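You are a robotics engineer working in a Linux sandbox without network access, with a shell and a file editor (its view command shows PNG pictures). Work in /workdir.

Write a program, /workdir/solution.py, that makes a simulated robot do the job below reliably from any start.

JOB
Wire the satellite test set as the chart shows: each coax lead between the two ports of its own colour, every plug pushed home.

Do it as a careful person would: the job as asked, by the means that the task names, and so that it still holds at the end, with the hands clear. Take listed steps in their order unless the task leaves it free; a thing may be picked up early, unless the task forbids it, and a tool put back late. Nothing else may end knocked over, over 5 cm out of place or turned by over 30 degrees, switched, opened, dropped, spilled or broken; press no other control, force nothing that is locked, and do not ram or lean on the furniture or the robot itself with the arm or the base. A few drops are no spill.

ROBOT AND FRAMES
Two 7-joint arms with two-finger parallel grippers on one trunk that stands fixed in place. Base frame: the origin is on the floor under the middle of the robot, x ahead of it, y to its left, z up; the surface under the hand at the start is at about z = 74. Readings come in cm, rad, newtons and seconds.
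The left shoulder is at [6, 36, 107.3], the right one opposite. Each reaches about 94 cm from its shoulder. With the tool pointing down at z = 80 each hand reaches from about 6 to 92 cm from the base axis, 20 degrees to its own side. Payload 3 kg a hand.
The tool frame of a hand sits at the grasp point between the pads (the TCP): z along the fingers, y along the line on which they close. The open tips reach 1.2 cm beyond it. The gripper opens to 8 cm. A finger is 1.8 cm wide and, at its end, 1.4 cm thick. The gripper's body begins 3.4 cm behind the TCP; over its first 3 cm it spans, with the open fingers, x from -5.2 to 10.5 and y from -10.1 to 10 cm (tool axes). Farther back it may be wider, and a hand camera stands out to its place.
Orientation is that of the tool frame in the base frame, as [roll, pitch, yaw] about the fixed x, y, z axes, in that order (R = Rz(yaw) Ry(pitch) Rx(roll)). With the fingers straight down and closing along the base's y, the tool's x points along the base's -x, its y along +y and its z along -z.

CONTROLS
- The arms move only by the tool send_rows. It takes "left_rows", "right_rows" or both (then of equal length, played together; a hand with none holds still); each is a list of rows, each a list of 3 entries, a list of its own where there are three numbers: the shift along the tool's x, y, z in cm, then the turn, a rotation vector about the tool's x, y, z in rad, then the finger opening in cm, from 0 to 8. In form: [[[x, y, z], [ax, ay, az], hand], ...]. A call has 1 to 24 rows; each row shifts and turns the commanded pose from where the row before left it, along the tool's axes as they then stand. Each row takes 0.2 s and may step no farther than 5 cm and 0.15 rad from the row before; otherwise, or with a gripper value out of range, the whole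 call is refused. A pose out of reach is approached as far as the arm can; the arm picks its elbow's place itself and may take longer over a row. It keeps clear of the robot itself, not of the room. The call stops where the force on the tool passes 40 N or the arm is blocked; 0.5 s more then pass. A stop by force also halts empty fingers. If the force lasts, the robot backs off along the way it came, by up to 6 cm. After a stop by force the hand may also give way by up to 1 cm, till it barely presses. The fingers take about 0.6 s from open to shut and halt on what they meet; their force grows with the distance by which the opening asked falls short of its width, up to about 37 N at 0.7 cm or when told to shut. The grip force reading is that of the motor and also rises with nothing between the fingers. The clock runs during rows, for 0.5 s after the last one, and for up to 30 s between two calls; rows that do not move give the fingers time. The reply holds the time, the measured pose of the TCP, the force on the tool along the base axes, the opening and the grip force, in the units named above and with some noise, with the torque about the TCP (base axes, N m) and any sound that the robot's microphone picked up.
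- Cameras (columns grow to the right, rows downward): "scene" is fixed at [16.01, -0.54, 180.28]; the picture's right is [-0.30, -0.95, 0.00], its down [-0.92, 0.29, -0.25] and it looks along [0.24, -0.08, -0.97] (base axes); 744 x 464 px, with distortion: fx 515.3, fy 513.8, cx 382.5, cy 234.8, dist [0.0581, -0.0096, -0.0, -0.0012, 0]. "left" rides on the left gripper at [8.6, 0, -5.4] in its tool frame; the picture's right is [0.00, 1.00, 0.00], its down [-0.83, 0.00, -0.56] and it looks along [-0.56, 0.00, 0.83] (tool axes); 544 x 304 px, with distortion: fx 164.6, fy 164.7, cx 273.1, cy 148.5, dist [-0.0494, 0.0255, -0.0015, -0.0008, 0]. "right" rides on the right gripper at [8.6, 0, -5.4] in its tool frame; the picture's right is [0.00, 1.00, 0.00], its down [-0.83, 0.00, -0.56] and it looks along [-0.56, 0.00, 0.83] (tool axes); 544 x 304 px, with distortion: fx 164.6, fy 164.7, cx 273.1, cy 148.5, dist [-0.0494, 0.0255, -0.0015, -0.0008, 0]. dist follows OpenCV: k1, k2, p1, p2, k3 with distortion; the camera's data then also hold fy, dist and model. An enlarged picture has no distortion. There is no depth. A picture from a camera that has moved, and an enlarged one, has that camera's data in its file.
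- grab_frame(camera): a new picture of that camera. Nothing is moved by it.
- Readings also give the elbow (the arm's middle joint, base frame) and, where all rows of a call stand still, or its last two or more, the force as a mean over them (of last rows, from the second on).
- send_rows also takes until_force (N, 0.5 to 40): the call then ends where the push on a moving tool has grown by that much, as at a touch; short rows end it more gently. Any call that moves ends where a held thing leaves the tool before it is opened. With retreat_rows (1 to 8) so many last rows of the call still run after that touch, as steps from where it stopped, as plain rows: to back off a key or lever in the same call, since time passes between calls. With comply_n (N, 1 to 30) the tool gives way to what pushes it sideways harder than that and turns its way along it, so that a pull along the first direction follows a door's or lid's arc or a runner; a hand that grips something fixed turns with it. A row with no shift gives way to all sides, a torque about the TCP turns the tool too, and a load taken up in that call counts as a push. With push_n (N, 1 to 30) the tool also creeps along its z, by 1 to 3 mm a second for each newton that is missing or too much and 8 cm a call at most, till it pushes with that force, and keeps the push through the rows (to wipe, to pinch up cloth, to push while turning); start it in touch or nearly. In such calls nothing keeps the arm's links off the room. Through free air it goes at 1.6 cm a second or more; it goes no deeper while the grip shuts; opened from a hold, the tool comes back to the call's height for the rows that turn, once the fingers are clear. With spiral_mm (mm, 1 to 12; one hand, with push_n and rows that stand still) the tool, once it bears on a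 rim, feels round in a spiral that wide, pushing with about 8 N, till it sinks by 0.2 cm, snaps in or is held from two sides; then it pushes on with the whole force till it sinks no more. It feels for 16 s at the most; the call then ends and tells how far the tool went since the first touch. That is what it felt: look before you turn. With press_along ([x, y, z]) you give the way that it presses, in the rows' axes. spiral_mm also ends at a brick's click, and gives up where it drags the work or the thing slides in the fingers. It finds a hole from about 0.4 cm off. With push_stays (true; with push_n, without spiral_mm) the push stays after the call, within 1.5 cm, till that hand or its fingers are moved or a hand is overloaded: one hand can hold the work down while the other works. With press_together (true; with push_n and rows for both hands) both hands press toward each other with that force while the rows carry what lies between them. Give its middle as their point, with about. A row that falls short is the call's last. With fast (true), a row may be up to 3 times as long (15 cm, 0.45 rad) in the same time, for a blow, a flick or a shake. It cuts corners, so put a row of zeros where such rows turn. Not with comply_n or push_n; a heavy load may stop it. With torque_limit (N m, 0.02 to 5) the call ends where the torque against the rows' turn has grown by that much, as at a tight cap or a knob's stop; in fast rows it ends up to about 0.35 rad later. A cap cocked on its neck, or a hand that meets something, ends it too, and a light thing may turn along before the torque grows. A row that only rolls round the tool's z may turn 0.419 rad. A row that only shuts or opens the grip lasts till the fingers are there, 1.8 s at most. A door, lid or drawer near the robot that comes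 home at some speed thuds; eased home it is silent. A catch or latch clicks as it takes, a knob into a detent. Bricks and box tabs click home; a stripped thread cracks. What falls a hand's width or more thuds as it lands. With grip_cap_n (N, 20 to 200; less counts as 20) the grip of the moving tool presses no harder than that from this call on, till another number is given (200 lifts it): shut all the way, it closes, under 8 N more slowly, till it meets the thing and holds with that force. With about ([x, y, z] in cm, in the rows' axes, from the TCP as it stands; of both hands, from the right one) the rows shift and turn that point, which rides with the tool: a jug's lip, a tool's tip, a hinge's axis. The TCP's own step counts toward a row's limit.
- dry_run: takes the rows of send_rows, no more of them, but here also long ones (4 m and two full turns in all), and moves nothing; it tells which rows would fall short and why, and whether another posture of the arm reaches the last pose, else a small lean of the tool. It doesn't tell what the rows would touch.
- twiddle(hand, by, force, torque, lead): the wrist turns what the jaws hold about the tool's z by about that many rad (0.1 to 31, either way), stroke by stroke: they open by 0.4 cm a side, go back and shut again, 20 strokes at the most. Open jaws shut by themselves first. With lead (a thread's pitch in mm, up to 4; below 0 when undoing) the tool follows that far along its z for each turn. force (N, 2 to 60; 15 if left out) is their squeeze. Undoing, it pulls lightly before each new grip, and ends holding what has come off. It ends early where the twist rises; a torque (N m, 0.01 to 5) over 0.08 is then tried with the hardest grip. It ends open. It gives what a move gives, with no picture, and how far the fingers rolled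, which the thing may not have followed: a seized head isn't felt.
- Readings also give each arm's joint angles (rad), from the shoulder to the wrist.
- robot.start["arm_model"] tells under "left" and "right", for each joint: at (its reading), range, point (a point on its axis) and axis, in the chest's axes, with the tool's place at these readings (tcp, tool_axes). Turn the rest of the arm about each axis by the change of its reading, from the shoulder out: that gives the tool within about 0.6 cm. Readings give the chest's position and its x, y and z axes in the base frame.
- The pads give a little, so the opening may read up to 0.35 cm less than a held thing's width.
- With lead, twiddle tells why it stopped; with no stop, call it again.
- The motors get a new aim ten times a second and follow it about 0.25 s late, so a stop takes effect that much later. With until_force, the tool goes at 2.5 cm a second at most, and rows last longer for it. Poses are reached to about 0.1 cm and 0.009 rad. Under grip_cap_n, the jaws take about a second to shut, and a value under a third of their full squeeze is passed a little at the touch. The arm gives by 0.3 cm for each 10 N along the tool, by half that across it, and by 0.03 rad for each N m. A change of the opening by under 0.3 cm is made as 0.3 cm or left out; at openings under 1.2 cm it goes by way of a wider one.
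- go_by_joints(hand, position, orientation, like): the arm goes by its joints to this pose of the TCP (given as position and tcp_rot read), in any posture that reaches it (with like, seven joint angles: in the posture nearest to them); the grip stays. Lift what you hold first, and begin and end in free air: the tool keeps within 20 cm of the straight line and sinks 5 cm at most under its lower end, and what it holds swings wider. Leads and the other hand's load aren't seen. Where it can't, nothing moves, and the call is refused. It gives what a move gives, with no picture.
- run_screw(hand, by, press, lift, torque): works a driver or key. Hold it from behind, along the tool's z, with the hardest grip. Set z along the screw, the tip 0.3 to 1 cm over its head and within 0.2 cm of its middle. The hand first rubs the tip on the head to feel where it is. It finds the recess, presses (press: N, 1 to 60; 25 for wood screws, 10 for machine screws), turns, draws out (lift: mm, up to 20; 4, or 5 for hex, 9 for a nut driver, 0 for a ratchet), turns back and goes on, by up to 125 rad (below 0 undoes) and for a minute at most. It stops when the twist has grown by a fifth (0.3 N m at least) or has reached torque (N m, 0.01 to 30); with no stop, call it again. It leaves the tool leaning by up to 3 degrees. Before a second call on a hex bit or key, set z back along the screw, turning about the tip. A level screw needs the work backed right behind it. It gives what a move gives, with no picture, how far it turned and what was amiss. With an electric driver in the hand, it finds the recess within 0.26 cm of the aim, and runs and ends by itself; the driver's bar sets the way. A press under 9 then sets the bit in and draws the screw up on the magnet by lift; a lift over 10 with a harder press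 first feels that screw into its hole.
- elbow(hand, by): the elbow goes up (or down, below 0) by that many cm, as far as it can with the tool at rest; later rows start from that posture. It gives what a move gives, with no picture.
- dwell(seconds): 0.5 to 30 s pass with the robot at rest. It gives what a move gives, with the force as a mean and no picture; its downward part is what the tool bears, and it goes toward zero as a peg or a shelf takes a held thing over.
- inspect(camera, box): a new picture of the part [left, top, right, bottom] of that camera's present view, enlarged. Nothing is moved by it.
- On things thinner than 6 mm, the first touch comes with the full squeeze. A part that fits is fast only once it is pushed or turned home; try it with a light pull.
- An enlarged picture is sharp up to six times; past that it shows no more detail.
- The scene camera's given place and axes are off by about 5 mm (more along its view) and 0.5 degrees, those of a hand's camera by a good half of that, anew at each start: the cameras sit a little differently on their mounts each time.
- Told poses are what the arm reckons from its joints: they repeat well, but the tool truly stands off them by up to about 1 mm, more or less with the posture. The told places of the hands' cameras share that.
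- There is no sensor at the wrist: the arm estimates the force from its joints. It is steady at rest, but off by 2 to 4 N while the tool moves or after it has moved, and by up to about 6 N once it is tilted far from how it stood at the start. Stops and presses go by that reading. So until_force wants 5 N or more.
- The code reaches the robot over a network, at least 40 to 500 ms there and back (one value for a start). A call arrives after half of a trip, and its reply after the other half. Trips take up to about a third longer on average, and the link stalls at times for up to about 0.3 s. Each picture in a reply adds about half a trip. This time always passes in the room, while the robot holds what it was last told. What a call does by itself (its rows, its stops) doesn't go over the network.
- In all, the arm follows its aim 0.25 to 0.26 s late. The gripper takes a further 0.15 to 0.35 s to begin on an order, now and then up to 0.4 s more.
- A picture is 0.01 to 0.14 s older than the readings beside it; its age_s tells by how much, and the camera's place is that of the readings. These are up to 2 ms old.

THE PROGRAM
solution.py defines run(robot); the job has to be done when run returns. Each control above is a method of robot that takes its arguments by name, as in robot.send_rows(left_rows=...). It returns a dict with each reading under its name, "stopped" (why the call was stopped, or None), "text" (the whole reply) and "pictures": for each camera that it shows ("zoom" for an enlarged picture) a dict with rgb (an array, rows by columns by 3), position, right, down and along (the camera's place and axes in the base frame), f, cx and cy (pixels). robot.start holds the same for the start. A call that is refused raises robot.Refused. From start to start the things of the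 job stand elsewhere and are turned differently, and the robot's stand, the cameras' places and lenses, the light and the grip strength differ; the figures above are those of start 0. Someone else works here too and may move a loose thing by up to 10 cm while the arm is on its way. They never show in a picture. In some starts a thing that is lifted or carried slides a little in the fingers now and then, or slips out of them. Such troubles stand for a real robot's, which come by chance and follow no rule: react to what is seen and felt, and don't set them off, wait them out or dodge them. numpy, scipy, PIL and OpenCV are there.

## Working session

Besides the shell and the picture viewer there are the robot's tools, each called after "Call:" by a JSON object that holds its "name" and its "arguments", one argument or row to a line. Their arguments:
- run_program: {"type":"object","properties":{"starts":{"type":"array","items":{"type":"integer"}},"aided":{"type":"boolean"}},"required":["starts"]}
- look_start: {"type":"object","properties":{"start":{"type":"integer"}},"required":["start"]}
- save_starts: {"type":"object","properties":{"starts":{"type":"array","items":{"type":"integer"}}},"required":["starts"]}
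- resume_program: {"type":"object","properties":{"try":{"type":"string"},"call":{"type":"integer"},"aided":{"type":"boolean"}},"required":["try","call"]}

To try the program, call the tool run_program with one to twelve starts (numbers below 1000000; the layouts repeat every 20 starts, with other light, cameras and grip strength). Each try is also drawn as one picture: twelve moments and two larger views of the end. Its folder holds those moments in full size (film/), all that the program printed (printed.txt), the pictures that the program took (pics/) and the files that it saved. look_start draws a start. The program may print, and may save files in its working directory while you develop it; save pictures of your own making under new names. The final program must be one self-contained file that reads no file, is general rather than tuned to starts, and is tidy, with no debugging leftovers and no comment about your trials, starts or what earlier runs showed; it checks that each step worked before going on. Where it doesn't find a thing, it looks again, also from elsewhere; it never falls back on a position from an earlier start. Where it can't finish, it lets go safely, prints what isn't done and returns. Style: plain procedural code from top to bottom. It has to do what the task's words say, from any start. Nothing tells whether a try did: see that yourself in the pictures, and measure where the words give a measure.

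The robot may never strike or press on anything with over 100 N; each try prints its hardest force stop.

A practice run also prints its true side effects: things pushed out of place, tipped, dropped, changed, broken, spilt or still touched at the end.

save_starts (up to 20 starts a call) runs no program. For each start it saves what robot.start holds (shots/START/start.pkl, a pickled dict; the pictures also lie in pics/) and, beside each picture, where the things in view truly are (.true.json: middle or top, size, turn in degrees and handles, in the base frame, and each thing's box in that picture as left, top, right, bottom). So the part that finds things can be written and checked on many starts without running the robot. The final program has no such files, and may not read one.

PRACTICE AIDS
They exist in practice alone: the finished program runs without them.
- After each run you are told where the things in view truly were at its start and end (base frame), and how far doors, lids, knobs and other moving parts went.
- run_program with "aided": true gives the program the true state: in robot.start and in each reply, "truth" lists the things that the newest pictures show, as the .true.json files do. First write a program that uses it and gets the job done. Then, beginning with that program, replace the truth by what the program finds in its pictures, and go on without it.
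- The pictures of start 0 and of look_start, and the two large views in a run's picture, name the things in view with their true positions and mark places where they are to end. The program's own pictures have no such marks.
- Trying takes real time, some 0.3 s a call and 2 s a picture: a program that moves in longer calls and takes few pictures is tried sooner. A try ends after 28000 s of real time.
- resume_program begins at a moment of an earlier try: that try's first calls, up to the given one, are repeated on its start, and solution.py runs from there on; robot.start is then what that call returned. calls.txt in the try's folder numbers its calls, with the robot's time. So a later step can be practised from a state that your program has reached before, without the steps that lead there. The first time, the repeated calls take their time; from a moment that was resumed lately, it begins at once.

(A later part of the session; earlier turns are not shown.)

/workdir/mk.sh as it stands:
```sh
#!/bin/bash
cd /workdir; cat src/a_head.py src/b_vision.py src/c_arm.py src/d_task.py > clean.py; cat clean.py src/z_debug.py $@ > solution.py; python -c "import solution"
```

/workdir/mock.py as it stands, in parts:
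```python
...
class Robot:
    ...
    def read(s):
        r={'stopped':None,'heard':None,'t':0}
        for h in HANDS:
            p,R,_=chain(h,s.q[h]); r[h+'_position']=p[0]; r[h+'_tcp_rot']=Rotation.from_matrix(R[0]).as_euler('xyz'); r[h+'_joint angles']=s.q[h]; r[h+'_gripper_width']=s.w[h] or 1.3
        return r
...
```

View /tmp/m119.png

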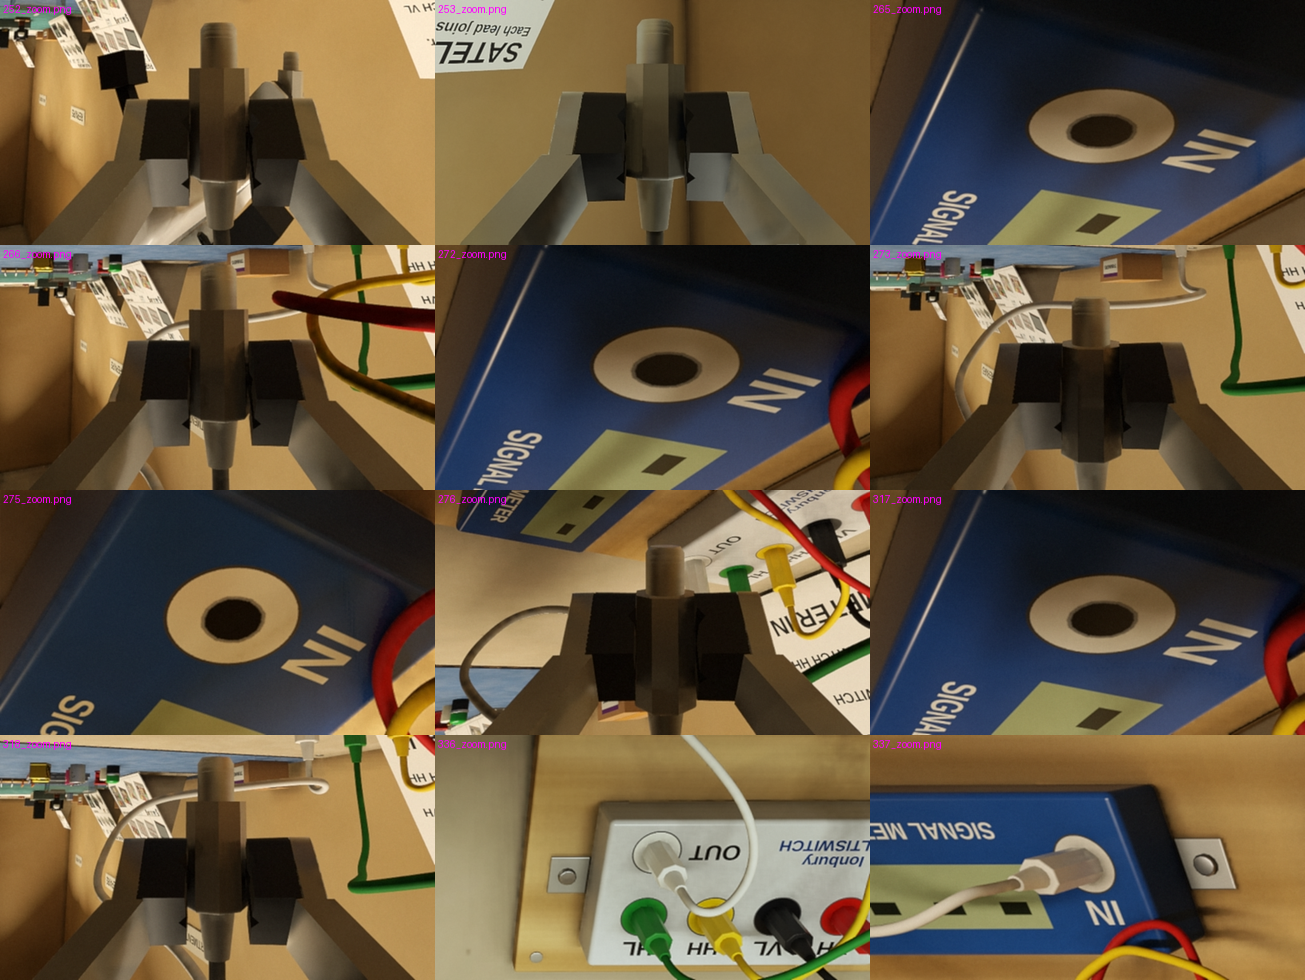

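```bash
cd /workdir; python - <<'E'
import glob,re
base="iririrrriiJiirrrrrJJiirrrrrJ"
for d in sorted(glob.glob('runs/03[12]_*')):
    L=[l.split() for l in open(d+'/calls.txt')]
    s=''.join({'go_by_joints':'J','grab_frame':'g','inspect':'i','send_rows':'r','dwell':'D','elbow':'E'}.get(l[3],'?') for l in L)
    parts=s.split('D')
    print(d[-8:])
    for k,p in enumerate(parts[1:]):
        q=re.sub('J+','J',p)
        if not re.fullmatch(r'iririrrriiJiirrrrrJiirrrrrJ(ggi+JirrrrrJ|i{10})',q): print('    ',k,q)
    q=re.sub('J+','J',parts[0])
    if not re.fullmatch('JggJggi+JirrrrrJ',q): print('    first',q)
E
cat runs/032_start119/pics/266_zoom.json | head -c 900; sed -n 1,129p src/z_debug.py
```

```text
start100
     0 iririririrrriiJiirrrrrrrJiirrrrrJggiJirrrrrJ
     3 iririririririririrrriiJiirrrrrJiirrrrrJggiJirrrrrJ
start101
start102
     0 iririrrriiJiirrrrrrrJiirrrrrJggiiiiiJirrrrrJ
     3 iririririrrriiJiirrrrrJiirrrrrJggiJirrrrrJ
start103
start104
start105
start106
     0 iririrrriiJiirrrrrJiirrrrrJggiiiiiiJggiJirrrrrJ
     3 iririrrriiJiirrrrrrrrrJiirrrrrJggiJirrrrrJ
     4 iririrrriiJiirrrrrrrJiirrrrrJiirrrrrJiiiiiiiiii
start107
     0 iririrrriiJiirrrrrrrJiirrrrrJggiJirrrrrJ
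     4 iririrrriiJiirrrrrJiirrrrrrrJiiiiiiiiii
start108
     0 iririrrriiJiirrrrrJiirrrrrJggiiiiiiJirrrJggiiiiiiJirrrrrJ
start109
start110
     0 iririrrriiJiirrrrrJiirrrrrJggiiiiiiJggiJirrrrrJ
     1 iririrrriiJiirrrrrJiirrrrrJggiJirrrrJggiJirrrrrJ
start111
     3 iririririririririririrrrJrJ
start112
     0 iririrrriiJiirrrrrrrJiirrrrrJiirrrrrJggiJirrrrrJ
     3 iririrrriiJiirrrrrJiirrrrrrrrrJggiJirrrrrJ
start113
     0 iririrrriiJiirrrrrJiirrrrrJggiiiiJirrrJggiiiiiiJirrrJggiiiiiiJirrrrrJ
     3 iririririrrriiJiirrrrrrrJiirrrrrJggiJirrrrrJ
     4 iririrrriiJiirrrrrJiirrrrrrrJiiiiiiiiii
start114
     4 iririrrriiJiirrrrrJiirrrrrrrJiiiiiiiiii
start115
     0 iririrrriiJiirrrrrJiirrrrrJggiiiiiiJggiJirrrrrJ
     2 iririrrriiJiirrrrrrrJiirrrrrrrJggiJirrrrrJ
start116
     0 iririrrriiJiirrrrrJiirrrrrJggiiiiiJggiJirrrrrJ
start117
     0 iririrrriiJiirrrrrJiirrrrrJggiiiiiJggiJirrrrrJ
start118
     1 iririrrriiJiirrrrrJiirrrrrrrJiirrrrrJggiJirrrrrJ
     3 iririririririririririrrrJrJ
start119
     0 iririririrrriiJiirrrrrJiirrrrrJggiJirrrrrJ
     2 iririrrriiJiirrrrrJiirrrrrJiirrrrrJggiJirrrrrJ
     4 iririrrriiJiirrrrrJiirrrJiiJiirrrJrrrrrrrJ
     5 iririrrJriiJiirrrrrJiirrrrrrrJiiiiiiiiii
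{"position": [34.26, 7.98, 83.54], "right": [0.9051, 0.4249, 0.0133], "down": [0.0555, -0.1492, 0.9872], "along": [0.4215, -0.8928, -0.1586], "f": 517.8, "cx": 257.1, "cy": -22.2, "age_s": 0.106}

# ---- development instrumentation
import time as _time, pickle as _pickle, sys as _sys
np.set_printoptions(precision=2, suppress=True, linewidth=220)
_n = {'call': 0, 'pic': 0, 'truth': None, 't0': _time.time()}
def _log(*a):
    head = f"[{_n['call']} {state['readings']['t']:.0f}s]"
    with open('log.txt', 'a') as f: print(head, *a, file=f)
    if a[0] in ('SETBACK', 'REGROUP SETBACK', 'END', 'home', '    WIDTH') or (a[0] == 'push' and a[2] != 'HOME'): print(head, ' '.join(map(str, a))[:110], flush=True)
class _Robot:
    def __init__(s, r): s.r = r; s.start = r.start; s.Refused = r.Refused
    def __getattr__(s, k):
        def f(**kw):
            try: out = getattr(s.r, k)(**kw)
            except s.r.Refused as e:
                _log('REFUSED', k, str(e)[:200]); raise
            _n['call'] += 1
            if out.get('truth'): _n['truth'] = out['truth']
            if 'pop' in str(out.get('heard')) or 'now the measured' in str(out.get('stopped')): _log('END', 'event', k, out.get('heard'), str(out.get('stopped'))[:70])
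            if (out.get('stopped') or out.get('heard')) and kw.get('until_force', 0) < 20:
                h = 'left' if 'left_rows' in kw or kw.get('hand') == 'left' else 'right'
                _log('   ', k, h, str(out.get('stopped'))[:16]+str(out.get('stopped'))[-25:], 'heard', out.get('heard'), 'F', out.get(h + '_wrist_force'))
            if 'left_joint angles' in out and state['board'][0] < 100:
                B = {h: chain(h, np.array(out[h + '_joint angles']))[2][0] for h in HANDS}
                gap = (np.linalg.norm(B['left'][:, None] - B['right'], axis=-1) - BALL_RADII[:, None] - BALL_RADII).min()
                for h in HANDS:
                    if h + '_rows' in kw or kw.get('hand') == h:
                        c = np.minimum(clearance(B[h][:12]), B[h][:12, 2] - 74) - LINK_RADII; q = np.array(out[h + '_joint angles'])
                        room = np.minimum(q - JOINT_RANGE[:, 0], JOINT_RANGE[:, 1] - q).min()
                        if c.min() < 1.5 or gap < 1 or room < 0.1: _log('    TIGHT', k, h, f'link {c.argmin()} {c.min():.1f} gap {gap:.1f} room {room:.2f}', q)
            if k == 'go_by_joints':
                dq = np.abs(np.array(out[kw['hand'] + '_joint angles']) - kw['like']).max()
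                if dq > 0.25: _log('    posture differs', dq)
            for h in HANDS:
                if state['grip'][h] and h + '_gripper_width' in out and abs(out[h + '_gripper_width'] - opening(h)) > 0.05 and state['width'][h] == 0:
                    _log('    WIDTH', h, opening(h), '->', out[h + '_gripper_width'], 'in', k, kw.get('hand'))
            return out
        return f
def _true(colour, near):
    T = _n['truth']
    if not T: return ''
    T = T['things'] if isinstance(T, dict) else T
    c = [t for t in T if t['name'] == colour + ' coax plug']
    if not c: return 'no truth'
    t = min(c, key=lambda t: np.linalg.norm(np.array(t['centre']) - near))
    return f"err {near - t['centre']} true tilt {t['tilt']} yaw {t['yaw']}"
def _overlay(shot, pts, name):
    im = shot['rgb'].copy()
    for u in project(shot, pts.reshape(-1, 3)): cv2.circle(im, tuple(int(v) for v in np.clip(u.round(), -9, 999)), 1, (0, 255, 255), -1)
    cv2.imwrite(f"o_{_n['call']:03d}_{name}.png", im[..., ::-1])
def _plugpts(shot, s, a, held=False):
    rolls = np.arange(-22, 23, 1.0); n = len(rolls)
    roll = rolls[edge_score(shot, np.tile(s, (n, 1)), np.tile(a, (n, 1)), rolls, 1.0, held).argmax()]
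    _n['roll'] = roll
    return plug_points(shot, plug_edges(held), s[None], a[None], np.array([roll]))[0][0]
def _wrap(name, after):
    f = globals()[name]
    def g(*a, **k):
        r = f(*a, **k); after(r, *a, **k); return r
    globals()[name] = g
def _keep(r, *a, **k): _n['shot'] = r
def _save(kind, **d):
    shot = {k: v for k, v in _n['shot'].items() if isinstance(k, str)}
    _pickle.dump(dict(d, shot=shot, truth=_n['truth'], poses={h: pose(h) for h in HANDS}), open(f"d_{_n['call']:03d}_{kind}.pkl", 'wb'))
_wrap('look_closely', _keep); _wrap('look', _keep)
_q = {}
_wrap('refine_plug', lambda r, *a, **k: _q.update(q=r[2]))
_wrap('calibrate', lambda r, *a: _log('offset', state['offset']))
_wrap('survey', lambda r, *a: _log('board', state['board'], 'chart', state['chart']))
def _empty_ports(r, robot):
    for h in HANDS: park(robot, h)
    for c in r:
        for h in HANDS: _log('empty', c, h); locate_port(look_closely(robot, h, r[c][h], 3.0), r[c][h])
_wrap('plug_stands_proud', lambda r, *a: r and _log('END', 'PROUD', a[1]))
_wrap('port_stands_open', lambda r, *a: _log('OPEN' if r else 'seated', a[1]))
_wrap('find_loose_plugs', lambda r, robot, c: _log('found', c, [(f[0].round(1).tolist(), round(azimuth_of(f[1])), round(float(f[2]), 2)) for f in r]))
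_wrap('pick', lambda r, robot, c: _log('picked', c, [(h, opening(h)) for h in HANDS if state['grip'][h]]))
def _tilt(a): return f"tilt {np.degrees(np.arccos(-a[2])):.1f} az {azimuth_of(a):.0f}"
def _hang(r, shot, guess, radius):
    m, a, q = r; colour = state['lead']; s = m + BODY / 2 * a
    _overlay(shot, _plugpts(shot, s, a), 'hang'); _save('hang', colour=colour, guess=guess - 1.2 * UP, radius=radius, fit=(s, a, q))
    _log('hang', colour, m, 'off', m - guess, _tilt(a), 'q', round(q, 2), _true(colour, m))
_wrap('hanging_plug', _hang)
_wrap('triangulate_hanging_plug', lambda r, *a: _log('tri', r[0], _tilt(r[1]), _true(state['lead'], r[0])))
_fh = fit_held_plug
def fit_held_plug(shot, colour, *a):
    r = _fh(shot, colour, *a); hand = min(HANDS, key=lambda h: np.linalg.norm(pose(h)[0] - r[0])); p, R = pose(hand)
    _grip(((r[0] - p) @ R, r[1] @ R), None, hand, colour); return r
def _grip(r, robot, hand, colour):
    p, R = pose(hand); s, a = p + R @ r[0], R @ r[1]
    _overlay(_n['shot'], _plugpts(_n['shot'], s, a, True), 'grip'); _save('grip', colour=colour, hand=hand, grip=r)
    ang = np.degrees(np.arctan2(r[1][0], r[1][2])); v = leaning(0.0, ang) @ r[0]
    _log('grip', hand, f"angle {ang:.1f} side {np.degrees(r[1][1]):.1f} behind {-v[2]:.2f} beside {-v[0]:.2f} y {v[1]:.2f} w {opening(hand)} roll {_n['roll']:.0f} q {_q['q']:.2f}", _tilt(a), _true(colour, s - 1.235 * a))
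def _port(r, shot, guess):
    _n['found'] = r[0]
    _overlay(shot, np.vstack([r[0] + ring_points(0.516, 12), r[0] + ring_points(1.26, 24) - 0.05 * UP]), 'port'); _save('port', guess=guess, fit=r)
    _log('port', r[0], 'off', r[0] - guess, 'q', round(float(r[1]), 2))
_wrap('locate_port', _port)
_wrap('push_home', lambda r, robot, hand, port, lean: _log('push', hand, r.upper(), 'lean', lean, 'shoulder-aim', shoulder_of(hand) - port, 'ahead/aside of found', heading(np.array([lean, lean + 90])) @ (shoulder_of(hand) - _n['found']), 'F', state['readings'][hand + '_wrist_force']))
_wrap('look_at_lying_plug', lambda r, *a: _log('lying', r[0], round(azimuth_of(r[1]))))
_wrap('kink_turned_aside', lambda r, *a: _log('kink', a[2], a[3], '->', r[0]))
_wrap('lay_down', lambda r, *a: _log('laid down', a[1]))
_wrap('unplug', lambda r, *a: _log('unplugged', a[1]))
_wrap('plan_pick', lambda r, plugs: _log('plan pick', r[0], r[2][0], r[3][0], 'lean', round(azimuth_of(r[3][2][:, 0])), 'at', r[3][1], 'width', r[3][3]))
_co = carry_on
def _dump():
    st = {k: v for k, v in state.items() if k != 'readings'}
    _pickle.dump((st, _n['pairs']), open(f"s_{_n['call']:03d}.pkl", 'wb'))
_wrap('pair_ports', lambda r, *a: _n.update(pairs=r))
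class _Fatal(Exception): pass
_seen = []
def carry_on(*a):
    _dump()
    try: return _co(*a)
    except Setback as e:
        _log('SETBACK', a[1], e); _seen.append((a[1], str(e)[:25]))
        if _seen.count(_seen[-1]) >= 4: raise _Fatal(e)
        raise
_rg = regroup
def regroup(*a):
    try: return _rg(*a)
    except Setback as e:
        _log('REGROUP SETBACK', e); raise
_run = run
def run(robot):
    try: _run(_Robot(robot))
    except (Setback, _Fatal) as e: _log('END', e)
    _log('home', len(state['home']), 'real', round(_time.time() - _n['t0']), _time.ctime())
```

```bash
cd /workdir; cp clean.py final_v1.py; cp -r src src_v6; ./mk.sh; python - <<'E'
s=open('/workdir/solution.py').read()
s=s.replace("if a[0] in ('SETBACK', 'REGROUP SETBACK', 'END', 'home', '    WIDTH') or (a[0] == 'push' and a[2] != 'HOME'): print","if a[0] in ('SETBACK', 'REGROUP SETBACK', 'END'): print")
open('/workdir/solution.py','w').write(s)
E
```

```text
(no output)
```

Call:
{"name": "run_program", "arguments": {
  "starts": [106,107,111,112,113,115,118,119],
  "aided": true
}}

```text
start 106: the program ran to its end; ended at 466 s after 237 calls; force stops 0; side effects: none; picture: runs/033_start106/film.png
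truly, at the start (base frame, cm): black coax lead middle [64.2, 25.1, 74.3]; black coax plug middle [64.3, 13.9, 74.7], turned 13.0 degrees; black coax plug middle [69.0, 15.0, 74.7], turned 13.0 degrees; green coax lead middle [46.1, 30.8, 74.3]; green coax plug middle [43.8, 19.9, 74.7], turned 0.0 degrees; green coax plug middle [48.6, 20.0, 74.7], turned 0.0 degrees; red coax lead middle [55.4, 26.6, 74.3]; red coax plug middle [53.2, 15.6, 74.7], turned 1.0 degrees; red coax plug middle [58.0, 15.7, 74.7], turned 1.0 degrees; yellow coax lead middle [61.5, -50.7, 74.3]; yellow coax plug middle [58.4, -40.0, 74.7], turned 3.0 degrees; yellow coax plug middle [63.2, -39.8, 74.7], turned 3.0 degrees; white coax lead middle [47.7, -47.8, 74.3]; white coax plug middle [46.6, -36.7, 74.7], turned -7.0 degrees; white coax plug middle [51.4, -37.3, 74.7], turned -7.0 degrees; wiring chart middle [87.1, -4.5, 87.3], turned -105.0 degrees
truly, at the end (base frame, cm): black coax lead middle [66.9, -8.9, 89.2]; black coax plug middle [64.7, -15.7, 79.1], turned 21.0 degrees; black coax plug middle [65.4, 1.3, 81.5], turned 128.0 degrees; green coax lead middle [59.9, -11.8, 85.6]; green coax plug middle [64.7, -22.9, 79.1], turned -35.0 degrees; green coax plug middle [61.8, 1.3, 81.5], turned 128.0 degrees; red coax lead middle [66.6, -3.9, 85.4]; red coax plug middle [58.2, 1.3, 81.5], turned 128.0 degrees; red coax plug middle [64.7, -12.1, 79.1], turned -72.0 degrees; yellow coax lead middle [57.2, -10.0, 81.8]; yellow coax plug middle [54.6, 1.3, 81.5], turned -132.0 degrees; yellow coax plug middle [64.7, -19.3, 79.1], turned 77.0 degrees; white coax lead middle [52.0, -20.3, 83.4]; white coax plug middle [48.9, -11.5, 79.5], turned -125.0 degrees; white coax plug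 middle [60.7, -22.9, 79.1], turned 82.0 degrees

start 107: the program ran to its end; ended at 490 s after 228 calls; force stops 0; side effects: none; picture: runs/033_start107/film.png
truly, at the start (base frame, cm): black coax lead middle [67.0, 35.1, 74.3]; black coax plug middle [62.5, 24.9, 74.7], turned -11.0 degrees; black coax plug middle [67.2, 23.9, 74.7], turned -11.0 degrees; green coax lead middle [42.7, 34.0, 74.3]; green coax plug middle [36.9, 24.1, 74.7], turned -26.0 degrees; green coax plug middle [41.0, 23.4, 74.7], turned -18.0 degrees; red coax lead middle [49.6, 29.8, 74.3]; red coax plug middle [47.9, 18.8, 74.7], turned 3.0 degrees; red coax plug middle [52.7, 19.1, 74.7], turned 4.0 degrees; yellow coax lead middle [57.0, -43.8, 74.3]; yellow coax plug middle [61.0, -33.4, 74.7], turned -34.0 degrees; yellow coax plug middle [65.0, -36.1, 74.7], turned -34.0 degrees; white coax lead middle [37.0, -42.4, 74.3]; white coax plug middle [38.9, -31.5, 74.7], turned -22.0 degrees; white coax plug middle [43.3, -33.3, 74.7], turned -22.0 degrees; wiring chart middle [79.6, -6.4, 87.3], turned -96.0 degrees
truly, at the end (base frame, cm): black coax lead middle [65.1, -2.3, 81.4]; black coax plug middle [60.4, 6.3, 81.5], turned 128.0 degrees; black coax plug middle [59.7, -10.7, 79.1], turned -72.0 degrees; green coax lead middle [62.0, -5.4, 82.9]; green coax plug middle [56.8, 6.3, 81.5], turned 127.0 degrees; green coax plug middle [59.7, -17.9, 79.1], turned -32.0 degrees; red coax lead middle [51.9, -2.9, 82.5]; red coax plug middle [59.7, -7.1, 79.1], turned -41.0 degrees; red coax plug middle [53.2, 6.3, 81.5], turned 133.0 degrees; yellow coax lead middle [58.6, -2.3, 83.2]; yellow coax plug middle [59.7, -14.3, 79.1], turned 77.0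 degrees; yellow coax plug middle [49.6, 6.3, 81.5], turned -94.0 degrees; white coax lead middle [47.6, -15.0, 85.7]; white coax plug middle [43.9, -6.6, 79.5], turned -130.0 degrees; white coax plug middle [55.7, -17.9, 79.1], turned 82.0 degrees

start 111: the program ran to its end; ended at 487 s after 238 calls; force stops 0; side effects: none; picture: runs/033_start111/film.png
truly, at the start (base frame, cm): black coax lead middle [54.8, 37.3, 74.3]; black coax plug middle [57.2, 26.4, 74.7], turned 25.0 degrees; black coax plug middle [61.5, 28.4, 74.7], turned 25.0 degrees; green coax lead middle [33.9, 35.0, 74.3]; green coax plug middle [30.0, 24.5, 74.7], turned -8.0 degrees; green coax plug middle [34.7, 23.9, 74.7], turned -8.0 degrees; red coax lead middle [43.2, 38.5, 74.3]; red coax plug middle [42.4, 27.4, 74.7], turned 9.0 degrees; red coax plug middle [47.1, 28.1, 74.7], turned 9.0 degrees; yellow coax lead middle [50.5, -35.1, 74.4]; yellow coax plug middle [51.7, -24.1, 74.7], turned -16.0 degrees; yellow coax plug middle [56.3, -25.6, 74.7], turned -20.0 degrees; white coax lead middle [44.7, -37.7, 74.4]; white coax plug middle [38.1, -28.6, 74.7], turned 23.0 degrees; white coax plug middle [42.6, -26.8, 74.7], turned 23.0 degrees; wiring chart middle [77.5, -5.1, 87.3], turned -103.0 degrees
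truly, at the end (base frame, cm): black coax lead middle [59.7, 2.9, 81.1]; black coax plug middle [55.4, 11.3, 81.5], turned 123.0 degrees; black coax plug middle [54.7, -5.7, 79.1], turned -57.0 degrees; green coax lead middle [49.9, -1.8, 85.8]; green coax plug middle [54.7, -12.9, 79.1], turned -13.0 degrees; green coax plug middle [51.8, 11.3, 81.5], turned 123.0 degrees; red coax lead middle [46.8, 1.8, 83.2]; red coax plug middle [54.7, -2.1, 79.1], turned -18.0 degrees; red coax plug middle [48.2, 11.3, 81.5], turned 128.0 degrees; yellow coax lead middle [53.6, 2.7, 83.3]; yellow coax plug middle [54.7, -9.3, 79.1], turned 83.0 degrees; yellow coax plug middle [44.6, 11.3, 81.5], turned -94.0 degrees; white coax lead middle [42.2, -10.3, 84.5]; white coax plug middle [38.9, -1.5, 79.5], turned -119.0 degrees; white coax plug middle [50.7, -12.9, 79.1], turned 87.0 degrees

start 112: the program ran to its end; ended at 641 s after 301 calls; force stops 0; side effects: none; picture: runs/033_start112/film.png
truly, at the start (base frame, cm): black coax lead middle [68.8, 42.6, 74.3]; black coax plug middle [62.0, 33.8, 74.7], turned -26.0 degrees; black coax plug middle [66.3, 31.8, 74.7], turned -26.0 degrees; green coax lead middle [42.1, 42.7, 74.3]; green coax plug middle [39.2, 31.9, 74.7], turned -3.0 degrees; green coax plug middle [44.0, 31.7, 74.7], turned -3.0 degrees; red coax lead middle [50.6, 39.1, 74.3]; red coax plug middle [48.8, 28.1, 74.7], turned 3.0 degrees; red coax plug middle [53.6, 28.3, 74.7], turned 3.0 degrees; yellow coax lead middle [55.7, -30.6, 74.3]; yellow coax plug middle [54.3, -19.5, 74.7], turned -6.0 degrees; yellow coax plug middle [59.1, -20.0, 74.7], turned -6.0 degrees; white coax lead middle [42.6, -33.9, 74.3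]; white coax plug middle [39.6, -23.2, 74.7], turned 3.0 degrees; white coax plug middle [44.4, -22.9, 74.7], turned 3.0 degrees; wiring chart middle [81.8, 6.0, 87.3], turned -89.0 degrees
truly, at the end (base frame, cm): black coax lead middle [65.6, 7.2, 83.7]; black coax plug middle [60.4, 16.3, 81.5], turned 128.0 degrees; black coax plug middle [59.7, -0.7, 79.1], turned -72.0 degrees; green coax lead middle [55.9, 3.1, 87.0]; green coax plug middle [59.7, -7.9, 79.1], turned -3.0 degrees; green coax plug middle [56.8, 16.3, 81.5], turned 127.0 degrees; red coax lead middle [52.2, 7.1, 82.2]; red coax plug middle [59.7, 2.9, 79.1], turned -27.0 degrees; red coax plug middle [53.1, 16.3, 81.5], turned 138.0 degrees; yellow coax lead middle [52.0, 5.0, 81.5]; yellow coax plug middle [49.6, 16.3, 81.5], turned -128.0 degrees; yellow coax plug middle [59.7, -4.3, 79.1], turned 80.0 degrees; white coax lead middle [49.1, -3.5, 87.7]; white coax plug middle [43.9, 3.4, 79.5], turned -128.0 degrees; white coax plug middle [55.7, -7.9, 79.1], turned 82.0 degrees
[157 336s] SETBACK yellow the plug in the left hand could not be pushed home
[167 353s] END event send_rows pop None

start 113: the program ran to its end; ended at 493 s after 240 calls; force stops 0; side effects: none; picture: runs/033_start113/film.png
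truly, at the start (base frame, cm): black coax lead middle [64.1, 26.0, 74.3]; black coax plug middle [61.3, 15.2, 74.7], turned -2.0 degrees; black coax plug middle [66.1, 15.1, 74.7], turned -2.0 degrees; green coax lead middle [36.2, 25.7, 74.3]; green coax plug middle [35.7, 14.6, 74.7], turned 9.0 degrees; green coax plug middle [40.4, 15.4, 74.7], turned 10.0 degrees; red coax lead middle [49.6, 28.3, 74.3]; red coax plug middle [50.8, 17.2, 74.7], turned 19.0 degrees; red coax plug middle [55.3, 18.7, 74.7], turned 19.0 degrees; yellow coax lead middle [56.5, -47.3, 74.3]; yellow coax plug middle [54.8, -36.3, 74.7], turned -3.0 degrees; yellow coax plug middle [59.5, -36.6, 74.7], turned -3.0 degrees; white coax lead middle [46.4, -44.7, 74.3]; white coax plug middle [44.2, -33.8, 74.7], turned -1.0 degrees; white coax plug middle [49.0, -33.9, 74.7], turned -1.0 degrees; wiring chart middle [82.9, -7.2, 87.3], turned -80.0 degrees
truly, at the end (base frame, cm): black coax lead middle [65.7, -7.6, 83.9]; black coax plug middle [60.4, 1.3, 81.5], turned 128.0 degrees; black coax plug middle [59.7, -15.7, 79.1], turned -72.0 degrees; green coax lead middle [57.2, -11.8, 87.7]; green coax plug middle [59.7, -22.9, 79.1], turned 19.0 degrees; green coax plug middle [56.8, 1.3, 81.5], turned 128.0 degrees; red coax lead middle [61.6, -3.7, 84.1]; red coax plug middle [53.2, 1.3, 81.5], turned 128.0 degrees; red coax plug middle [59.7, -12.1, 79.1], turned -72.0 degrees; yellow coax lead middle [52.4, -9.9, 81.7]; yellow coax plug middle [49.6, 1.3, 81.5], turned -140.0 degrees; yellow coax plug middle [59.7, -19.3, 79.1], turned 78.0 degrees; white coax lead middle [49.4, -18.4, 87.6]; white coax plug middle [43.9, -11.5, 79.5], turned -126.0 degrees; white coax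 plug middle [55.7, -22.9, 79.1], turned 76.0 degrees

start 115: the program ran to its end; ended at 526 s after 254 calls; force stops 0; side effects: none; picture: runs/033_start115/film.png
truly, at the start (base frame, cm): black coax lead middle [71.0, 42.4, 74.3]; black coax plug middle [67.0, 31.9, 74.7], turned -8.0 degrees; black coax plug middle [71.8, 31.2, 74.7], turned -8.0 degrees; green coax lead middle [39.3, 41.4, 74.3]; green coax plug middle [40.7, 30.3, 74.7], turned 20.0 degrees; green coax plug middle [45.2, 31.9, 74.7], turned 20.0 degrees; red coax lead middle [58.4, 41.1, 74.3]; red coax plug middle [55.8, 30.2, 74.7], turned -1.0 degrees; red coax plug middle [60.6, 30.1, 74.7], turned -1.0 degrees; yellow coax lead middle [64.5, -29.3, 74.3]; yellow coax plug middle [61.8, -18.5, 74.7], turned 2.0 degrees; yellow coax plug middle [66.6, -18.3, 74.7], turned 2.0 degrees; white coax lead middle [51.0, -36.5, 74.3]; white coax plug middle [49.6, -25.4, 74.7], turned -5.0 degrees; white coax plug middle [54.4, -25.9, 74.7], turned -5.0 degrees; wiring chart middle [85.9, 4.5, 87.3], turned -98.0 degrees
truly, at the end (base frame, cm): black coax lead middle [70.5, 7.5, 82.7]; black coax plug middle [65.4, 16.3, 81.5], turned 121.0 degrees; black coax plug middle [64.7, -0.7, 79.1], turned -68.0 degrees; green coax lead middle [59.8, 3.3, 85.5]; green coax plug middle [64.7, -7.9, 79.1], turned -30.0 degrees; green coax plug middle [61.8, 16.3, 81.5], turned 123.0 degrees; red coax lead middle [66.7, 11.5, 83.3]; red coax plug middle [58.2, 16.3, 81.5], turned 132.0 degrees; red coax plug middle [64.7, 2.9, 79.1], turned -71.0 degrees; yellow coax lead middle [63.5, 7.8, 84.1]; yellow coax plug middle [64.7, -4.3, 79.1], turned 83.0 degrees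; yellow coax plug middle [54.6, 16.3, 81.5], turned -97.0 degrees; white coax lead middle [52.4, -5.2, 84.3]; white coax plug middle [48.9, 3.5, 79.5], turned -112.0 degrees; white coax plug middle [60.7, -7.9, 79.1], turned 82.0 degrees

start 118: the program ran to its end; ended at 440 s after 229 calls; force stops 0; side effects: none; picture: runs/033_start118/film.png
truly, at the start (base frame, cm): black coax lead middle [72.0, 49.9, 74.3]; black coax plug middle [67.4, 39.7, 74.7], turned -12.0 degrees; black coax plug middle [72.1, 38.7, 74.7], turned -12.0 degrees; green coax lead middle [44.8, 48.5, 74.3]; green coax plug middle [44.0, 37.4, 74.7], turned 9.0 degrees; green coax plug middle [48.8, 38.1, 74.7], turned 9.0 degrees; red coax lead middle [64.3, 49.1, 74.3]; red coax plug middle [56.7, 41.0, 74.7], turned -31.0 degrees; red coax plug middle [60.8, 38.5, 74.7], turned -31.0 degrees; yellow coax lead middle [60.9, -26.8, 74.3]; yellow coax plug middle [61.7, -15.7, 74.7], turned -17.0 degrees; yellow coax plug middle [66.3, -17.1, 74.7], turned -17.0 degrees; white coax lead middle [51.2, -32.6, 74.3]; white coax plug middle [51.9, -21.5, 74.7], turned -16.0 degrees; white coax plug middle [56.6, -22.9, 74.7], turned -16.0 degrees; wiring chart middle [88.5, 3.2, 87.3], turned -82.0 degrees
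truly, at the end (base frame, cm): black coax lead middle [70.5, 12.3, 83.4]; black coax plug middle [65.4, 21.3, 81.5], turned 129.0 degrees; black coax plug middle [64.7, 4.3, 79.0], turned -70.0 degrees; green coax lead middle [60.6, 8.1, 86.7]; green coax plug middle [64.7, -2.9, 79.1], turned -9.0 degrees; green coax plug middle [61.8, 21.3, 81.5], turned 125.0 degrees; red coax lead middle [57.0, 12.2, 82.1]; red coax plug middle [64.7, 7.9, 79.1], turned -51.0 degrees; red coax plug middle [58.2, 21.3, 81.5], turned 133.0 degrees; yellow coax lead middle [57.0, 10.1, 81.7]; yellow coax plug middle [54.6, 21.3, 81.5], turned -120.0 degrees; yellow coax plug middle [64.7, 0.7, 79.1], turned 82.0 degrees; white coax lead middle [53.0, 0.3, 86.0]; white coax plug middle [48.9, 8.5, 79.5], turned -123.0 degrees; white coax plug middle [60.7, -2.9, 79.1], turned 82.0 degrees

start 119: the program ran to its end; ended at 492 s after 232 calls; force stops 0; side effects: none; picture: runs/033_start119/film.png
truly, at the start (base frame, cm): black coax lead middle [52.0, 36.7, 74.4]; black coax plug middle [54.9, 25.5, 74.7], turned 23.0 degrees; black coax plug middle [58.7, 28.4, 74.7], turned 25.0 degrees; green coax lead middle [38.7, 35.6, 74.3]; green coax plug middle [34.9, 25.1, 74.7], turned -8.0 degrees; green coax plug middle [39.6, 24.5, 74.7], turned -8.0 degrees; red coax lead middle [48.3, 36.7, 74.4]; red coax plug middle [44.8, 26.0, 74.7], turned -4.0 degrees; red coax plug middle [49.5, 25.7, 74.7], turned -12.0 degrees; yellow coax lead middle [51.0, -38.8, 74.3]; yellow coax plug middle [50.0, -27.7, 74.7], turned -7.0 degrees; yellow coax plug middle [54.7, -28.3, 74.7], turned -7.0 degrees; white coax lead middle [43.5, -34.4, 74.3]; white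 coax plug middle [41.4, -23.5, 74.7], turned -2.0 degrees; white coax plug middle [46.2, -23.6, 74.7], turned -2.0 degrees; wiring chart middle [81.1, -5.5, 87.3], turned -96.0 degrees
truly, at the end (base frame, cm): black coax lead middle [59.4, 3.0, 81.5]; black coax plug middle [55.4, 11.3, 81.5], turned 124.0 degrees; black coax plug middle [54.7, -5.7, 79.1], turned -24.0 degrees; green coax lead middle [50.3, -1.8, 86.3]; green coax plug middle [54.7, -12.9, 79.1], turned -1.0 degrees; green coax plug middle [51.8, 11.3, 81.5], turned 125.0 degrees; red coax lead middle [47.0, 2.1, 82.1]; red coax plug middle [54.7, -2.1, 79.1], turned -25.0 degrees; red coax plug middle [48.2, 11.3, 81.5], turned 134.0 degrees; yellow coax lead middle [47.1, 0.1, 81.7]; yellow coax plug middle [44.6, 11.3, 81.5], turned -130.0 degrees; yellow coax plug middle [54.7, -9.3, 79.1], turned 82.0 degrees; white coax lead middle [44.0, -8.7, 87.4]; white coax plug middle [38.9, -1.5, 79.5], turned -133.0 degrees; white coax plug middle [50.7, -12.9, 79.1], turned 82.0 degrees
```

```bash
cd /workdir; cp final_v1.py solution.py; for d in runs/033_*; do echo "== $d"; grep -B3 -A3 -E "MISSED|STUCK" $d/log.txt | grep -E "push|grip|port" | cut -c1-215; done
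```

```text
== runs/033_start106
== runs/033_start107
== runs/033_start111
== runs/033_start112
[35 80s] push right HOME lean 220.0 shoulder-aim [-0.    0.05  0.03] ahead/aside of found [ 0.16 -0.04] F [-1.5, -1.6, 6.4]
[41 92s] port [53.25 16.18 80.19] off [ 0.15  0.19 -0.01] q 0.65
[42 92s] grip left angle 42.9 side -0.6 behind 1.96 beside 0.72 y -0.04 w 1.32 roll 0 q 0.65 tilt 1.6 az 122 err [ 0.    0.13 -0.07] true tilt 1 yaw 138.0
[44 99s] push left MISSED lean 115.0 shoulder-aim [-0.03 -0.11  1.05] ahead/aside of found [0.11 0.07] F [0.1, -0.7, 1.4]
[46 103s] push left HOME lean 115.0 shoulder-aim [ 0.05 -0.05 -0.03] ahead/aside of found [ 0.3  -0.02] F [1.6, -2.2, 2.2]
[83 186s] push right HOME lean 220.0 shoulder-aim [-0.05  0.03 -0.06] ahead/aside of found [ 0.21 -0.06] F [-3.2, -0.2, 6.1]
[89 196s] port [60.45 16.17 80.25] off [0.15 0.15 0.05] q 0.6
[90 196s] grip left angle 43.0 side -0.2 behind 1.98 beside 0.83 y -0.07 w 1.32 roll -1 q 0.73 tilt 0.1 az -87 err [ 0.08 -0.11  0.07] true tilt 2 yaw 128.0
[92 203s] push left MISSED lean 105.0 shoulder-aim [-0.    0.01  1.05] ahead/aside of found [ 0.2 -0. ] F [-2.4, -1.3, 2.9]
[94 206s] push left MISSED lean 105.0 shoulder-aim [0.07 0.05 1.07] ahead/aside of found [ 0.4  -0.08] F [-0.9, -0.6, 2.4]
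[96 211s] push left HOME lean 105.0 shoulder-aim [-0.01  0.03 -0.06] ahead/aside of found [ 0.04 -0.  ] F [-0.7, -2.0, 0.3]
[130 289s] push right HOME lean 240.0 shoulder-aim [-0.06  0.01  0.01] ahead/aside of found [ 0.21 -0.06] F [-2.4, 1.2, 7.1]
[136 299s] port [49.66 16.16 80.2 ] off [0.16 0.2  0.  ] q 0.65
[137 299s] grip left angle 43.5 side -0.6 behind 2.10 beside 0.59 y -0.03 w 1.36 roll 4 q 0.56 tilt 0.8 az -147 err [-0.01 -0.03  0.05] true tilt 2 yaw -121.0
[139 305s] push left MISSED lean 115.0 shoulder-aim [ 0.05 -0.01  1.02] ahead/aside of found [ 0.16 -0.05] F [-0.3, -2.1, 2.4]
[141 309s] push left MISSED lean 115.0 shoulder-aim [-0.1   0.13  1.02] ahead/aside of found [0.53 0.04] F [0.5, -2.0, 1.9]
[143 313s] push left MISSED lean 115.0 shoulder-aim [ 0.11 -0.12  0.84] ahead/aside of found [-0.14 -0.05] F [-0.4, -2.4, 5.0]
[146 318s] port [49.65 16.16 80.19] off [ 0.15  0.19 -0.01] q 0.67
[147 318s] grip left angle 52.6 side -0.7 behind 1.70 beside 0.88 y -0.07 w 1.34 roll 9 q 0.64 tilt 9.0 az 112 err [ 0.09 -0.31  0.07] true tilt 14 yaw -128.0
[149 322s] port [49.65 16.15 80.19] off [ 0.15  0.18 -0.01] q 0.56
[150 322s] grip left angle 52.6 side -0.5 behind 1.73 beside 0.83 y -0.04 w 1.34 roll 9 q 0.63 tilt 0.3 az -14 err [ 0.17 -0.28  0.08] true tilt 5 yaw -123.0
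[152 328s] push left MISSED lean 115.0 shoulder-aim [-0.04 -0.03  1.19] ahead/aside of found [0.18 0.04] F [-1.9, -1.8, 2.6]
[154 331s] push left MISSED lean 115.0 shoulder-aim [0.01 0.02 1.19] ahead/aside of found [ 0.57 -0.02] F [0.0, -3.4, 0.7]
[156 334s] push left MISSED lean 115.0 shoulder-aim [0.03 0.01 1.1 ] ahead/aside of found [-0.17 -0.04] F [-1.0, -1.6, 1.5]
[157 336s] SETBACK yellow the plug in the left hand could not be pushed home
[185 409s] grip right angle 40.8 side -0.4 behind 1.95 beside 0.83 y 0.03 w 1.33 roll -5 q 0.69 tilt 3.7 az 60 err [ 0.04  0.02 -0.11] true tilt 4 yaw 84.0
[187 414s] port [59.89 -4.16 77.72] off [0.16 0.42 0.02] q 0.75
[188 414s] grip right angle 43.1 side -0.7 behind 1.91 beside 0.74 y 0.03 w 1.33 roll -4 q 0.56 tilt 2.1 az -107 err [-0.06 -0.12 -0.09] true tilt 1 yaw 79.0
[190 421s] push right MISSED lean 240.0 shoulder-aim [-0.02 -0.03  1.03] ahead/aside of found [ 0.23 -0.  ] F [-2.7, -0.3, 5.1]
[192 426s] push right HOME lean 240.0 shoulder-aim [ 0.05  0.11 -0.04] ahead/aside of found [ 0.25 -0.01] F [-1.7, 0.6, 4.4]
[198 436s] port [49.64 16.1  80.2 ] off [ 0.14  0.14 -0.  ] q 0.69
[199 436s] grip left angle 37.8 side -0.4 behind 2.12 beside 0.73 y -0.06 w 1.39 roll 19 q 0.56 tilt 1.7 az 117 err [ 0.    0.07 -0.02] true tilt 1 yaw -128.0
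== runs/033_start113
== runs/033_start115
[35 78s] push right HOME lean 220.0 shoulder-aim [ 0.07 -0.06 -0.05] ahead/aside of found [0.17 0.09] F [-4.4, -4.7, 22.2]
[41 88s] port [58.36 16.28 80.19] off [ 0.1   0.08 -0.01] q 0.74
[42 88s] grip left angle 43.3 side -0.0 behind 2.03 beside 0.55 y -0.03 w 1.32 roll -2 q 0.66 tilt 1.5 az 103 err [ 0.02  0.26 -0.01] true tilt 0 yaw 132.0
[44 94s] push left MISSED lean 110.0 shoulder-aim [ 0.02 -0.03  1.09] ahead/aside of found [ 0.15 -0.01] F [-1.0, 1.5, 1.9]
[46 98s] push left HOME lean 110.0 shoulder-aim [-0.02 -0.05  0.01] ahead/aside of found [0.33 0.03] F [1.1, -1.0, -0.7]
[212 463s] grip right angle 40.6 side 0.3 behind 2.01 beside 0.72 y -0.03 w 1.32 roll -3 q 0.61 tilt 4.7 az 71 err [-0.09 -0.13 -0.1 ] true tilt 5 yaw 87.0
[214 468s] port [60.69 -7.75 77.77] off [-0.05  0.25  0.07] q 0.73
[215 468s] grip right angle 40.1 side -2.5 behind 1.98 beside 0.86 y 0.09 w 1.32 roll -14 q 0.49 tilt 2.8 az -26 err [ 0.   -0.08  0.03] true tilt 0 yaw 81.0
[217 474s] push right MISSED lean 240.0 shoulder-aim [0.08 0.01 1.06] ahead/aside of found [0.14 0.07] F [-1.6, -0.3, -1.2]
[219 478s] push right MISSED lean 240.0 shoulder-aim [0.06 0.06 1.03] ahead/aside of found [0.29 0.02] F [-1.2, 0.0, 0.1]
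[221 482s] push right MISSED lean 240.0 shoulder-aim [-0.04  0.02  1.  ] ahead/aside of found [ 0.01 -0.04] F [-1.9, -1.5, 0.0]
[224 485s] port [60.7  -7.78 77.79] off [-0.04  0.22  0.09] q 0.73
[225 485s] grip right angle 46.3 side 0.9 behind 1.84 beside 0.58 y -0.05 w 1.32 roll -4 q 0.54 tilt 6.9 az -156 err [-0.26 -0.29 -0.09] true tilt 4 yaw 77.0
[227 489s] port [60.7  -7.79 77.8 ] off [-0.04  0.21  0.1 ] q 0.7
== runs/033_start118
[204 411s] push right HOME lean 240.0 shoulder-aim [ 0.02 -0.02 -0.02] ahead/aside of found [0.19 0.03] F [2.4, 1.7, 1.3]
[210 421s] port [49.01  8.35 78.08] off [ 0.12  0.08 -0.02] q 0.68
[211 421s] grip left angle 46.5 side 0.1 behind 2.05 beside 0.70 y -0.02 w 1.29 roll 3 q 0.68 tilt 0.2 az 1 err [-0.09  0.14 -0.11] true tilt 2 yaw -122.0
[213 426s] push left MISSED lean 120.0 shoulder-aim [-0.07 -0.09  1.09] ahead/aside of found [0.15 0.1 ] F [-2.4, -0.4, 1.5]
[215 430s] push left HOME lean 120.0 shoulder-aim [-0.02 -0.11  0.  ] ahead/aside of found [0.29 0.07] F [-3.8, -2.5, 3.0]
== runs/033_start119
[205 456s] push right HOME lean 240.0 shoulder-aim [-0.02 -0.04  0.05] ahead/aside of found [0.24 0.  ] F [-0.1, 1.2, 1.4]
[211 467s] port [38.91 -1.56 78.12] off [0.23 0.13 0.02] q 0.58
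[212 467s] grip left angle 47.6 side -0.6 behind 1.92 beside 0.58 y 0.01 w 1.32 roll -2 q 0.69 tilt 1.5 az 119 err [-0.14  0.28 -0.06] true tilt 0 yaw -133.0
[214 473s] push left MISSED lean 115.0 shoulder-aim [-0.01 -0.    1.07] ahead/aside of found [0.2  0.01] F [1.2, 0.1, -1.6]
[216 478s] push left HOME lean 115.0 shoulder-aim [ 0.02 -0.05  0.01] ahead/aside of found [0.32 0.  ] F [-0.3, -1.3, 1.3]
```

```bash
cd /workdir; grep -l spiral runs/*/solution.py | tr '\n' ' '; echo; grep -h -B3 -A6 "spiral" $(grep -l spiral runs/*/solution.py | tail -1) | head -60; sed -n '/^\[130 /,/^\[157 /p' runs/033_start112/log.txt | cut -c1-200
```

```text
runs/009_start0/solution.py 
        d = pose('left')[0]-p
        print('   ', n, np.array([d@h, d@y, d[2]]), 'F', r['left_wrist_force'], r['left_gripper_width'], r.get('heard'), (r['stopped'] or '')[:150], r['t'])
    def rows(d, n, w=0): return [[(R.T@[0,0,d]).tolist(),[0,0,0],w]]*n
    for dh, dy, pitch, mode in [(0,0,4,'hard'),(0,0,-8,'hard'),(0,0,8,'push'),(.3,0,0,'spiral'),(0,-.3,5,'spiral'),(0,0,8,'regrip'),(0,0,-2,'regrip')]:
        Q = Rot.from_rotvec(np.radians(pitch)*y).as_matrix()
        p = tip+Q@(p0-tip)+dh*h+dy*y; R = Q@R0
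        for _ in range(2):
            pp, RR = pose('left')
            note(robot.send_rows(left_rows=rows_to(pp, RR, p, R, 0)))
        print(dh, dy, pitch, mode)
--
            rep('in', note(robot.send_rows(left_rows=rows(-0.2, 14), until_force=35)))
        if mode == 'push':
            rep('in', note(robot.send_rows(left_rows=rows(0, 20), push_n=28, press_along=down)))
        if mode == 'spiral':
            r = note(robot.send_rows(left_rows=rows(0, 3), push_n=26, press_along=down, spiral_mm=5)); rep('in', r)
            print([l for l in r['text'].split('\n') if not l.startswith(('left_','right_','chest'))])
        if mode == 'regrip':
            rep('in', note(robot.send_rows(left_rows=rows(-0.1, 20), until_force=12)))
            zoom(robot, 'right', port+[0,0,2], 26, c)
            rep('open', note(robot.send_rows(left_rows=rows(0, 3, 1.9))))
            zoom(robot, 'right', port+[0,0,2], 26, c)
[130 289s] push right HOME lean 240.0 shoulder-aim [-0.06  0.01  0.01] ahead/aside of found [ 0.21 -0.06] F [-2.4, 1.2, 7.1]
[136 299s] port [49.66 16.16 80.2 ] off [0.16 0.2  0.  ] q 0.65
[137 299s] grip left angle 43.5 side -0.6 behind 2.10 beside 0.59 y -0.03 w 1.36 roll 4 q 0.56 tilt 0.8 az -147 err [-0.01 -0.03  0.05] true tilt 2 yaw -121.0
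[139 305s] push left MISSED lean 115.0 shoulder-aim [ 0.05 -0.01  1.02] ahead/aside of found [ 0.16 -0.05] F [-0.3, -2.1, 2.4]
[141 309s] push left MISSED lean 115.0 shoulder-aim [-0.1   0.13  1.02] ahead/aside of found [0.53 0.04] F [0.5, -2.0, 1.9]
[143 313s] push left MISSED lean 115.0 shoulder-aim [ 0.11 -0.12  0.84] ahead/aside of found [-0.14 -0.05] F [-0.4, -2.4, 5.0]
[146 318s] port [49.65 16.16 80.19] off [ 0.15  0.19 -0.01] q 0.67
[147 318s] grip left angle 52.6 side -0.7 behind 1.70 beside 0.88 y -0.07 w 1.34 roll 9 q 0.64 tilt 9.0 az 112 err [ 0.09 -0.31  0.07] true tilt 14 yaw -128.0
[149 322s] port [49.65 16.15 80.19] off [ 0.15  0.18 -0.01] q 0.56
[150 322s] grip left angle 52.6 side -0.5 behind 1.73 beside 0.83 y -0.04 w 1.34 roll 9 q 0.63 tilt 0.3 az -14 err [ 0.17 -0.28  0.08] true tilt 5 yaw -123.0
[152 328s] push left MISSED lean 115.0 shoulder-aim [-0.04 -0.03  1.19] ahead/aside of found [0.18 0.04] F [-1.9, -1.8, 2.6]
[154 331s] push left MISSED lean 115.0 shoulder-aim [0.01 0.02 1.19] ahead/aside of found [ 0.57 -0.02] F [0.0, -3.4, 0.7]
[156 334s] push left MISSED lean 115.0 shoulder-aim [0.03 0.01 1.1 ] ahead/aside of found [-0.17 -0.04] F [-1.0, -1.6, 1.5]
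[157 336s] SETBACK yellow the plug in the left hand could not be pushed home
```

```bash
cd /workdir; cut -c1-420 runs/009_start0/printed.txt | head -70
```

```text
0 0 4 hard
    in [ 0.06  0.03 -1.6 ] F [-3.0, 3.7, 29.9] 1.29 snap  45.6
    out [ 0.04 -0.01 -0.37] F [2.2, -1.7, 1.5] 1.29 pop  49.0
0 0 -8 hard
    in [-0.03  0.02 -1.07] F [0.8, -1.4, 5.5] 1.29 None stopped in row 14 (left hand): the force on the tool changed by as much as was asked; the commanded pose now lies on the row's line, as far along as t 55.5
    out [ 0.01 -0.    1.27] F [1.2, -2.1, 2.7] 1.29 None  58.9
0 0 8 push
    in [-0.13 -0.   -0.99] F [-3.9, 2.4, 27.4] 1.29 None  66.9
    out [-0.12  0.01  0.14] F [3.6, 0.0, 1.0] 1.29 None  70.2
0.3 0 0 spiral
    in [-0.65 -0.04 -0.88] F [4.5, -1.3, 5.5] 1.29 None  90.7
['t: 90.7', "left joints allow a turn about the tool's z of: [4.014, -4.014]", 'the left tool went since the first touch: [0.3, -0.64, -0.34]']
    out [-0.6   0.01  1.39] F [2.0, -1.8, 1.2] 1.29 None  94.0
0 -0.3 5 spiral
    in [-0.36  0.26 -1.08] F [0.5, -1.1, 2.6] 1.29 None stopped in row 3 (left hand): it sank and bears again, or is held from two sides; the commanded pose is now the measured one 112.1
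['t: 112.1', "left joints allow a turn about the tool's z of: [4.363, -4.189]", 'the left tool went since the first touch: [0.41, -0.07, -0.47]', 'stopped in row 3 (left hand): it sank and bears again, or is held from two sides; the commanded pose is now the measured one']
    out [-0.34  0.3   1.32] F [2.4, -2.9, 1.8] 1.29 None  115.4
0 0 8 regrip
    in [-0.02 -0.02 -0.72] F [1.4, -0.9, 1.9] 1.29 None stopped in row 15 (left hand): the force on the tool changed by as much as was asked; the commanded pose now lies on the row's line, as far along as t 121.8
    open [-0.02 -0.02 -0.72] F [1.4, -0.8, 1.3] 1.92 None  124.8
    shut [-0.02 -0.02 -0.72] F [1.4, -0.8, 1.2] 0.0 None  127.5
    in [ 0.   -0.04 -0.76] F [1.6, -1.2, 5.4] 0.0 None stopped in row 8 (left hand): the force on the tool changed by as much as was asked; the commanded pose now lies on the row's line, as far along as th 130.0
    out [-0.03 -0.02  1.53] F [1.1, -1.0, 1.1] 0.0 None  133.4
0 0 -2 regrip
    in [ 0.08 -0.07 -0.66] F [0.6, -1.1, 3.1] 0.0 None stopped in row 13 (left hand): the force on the tool changed by as much as was asked; the commanded pose now lies on the row's line, as far along as t 139.6
    open [-0.01  0.   -0.66] F [1.0, -0.5, 1.1] 1.89 None  142.3
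    shut [-0.   -0.   -0.64] F [-0.9, -0.1, 1.0] 0.0 None  145.0
    in [ 0.02 -0.02 -0.65] F [2.1, 0.4, 4.0] 0.0 None stopped in row 7 (left hand): the force on the tool changed by as much as was asked; the commanded pose now lies on the row's line, as far along as th 147.4
    out [-0.01 -0.06  1.64] F [1.6, -2.3, 0.8] 0.0 None  150.7
```

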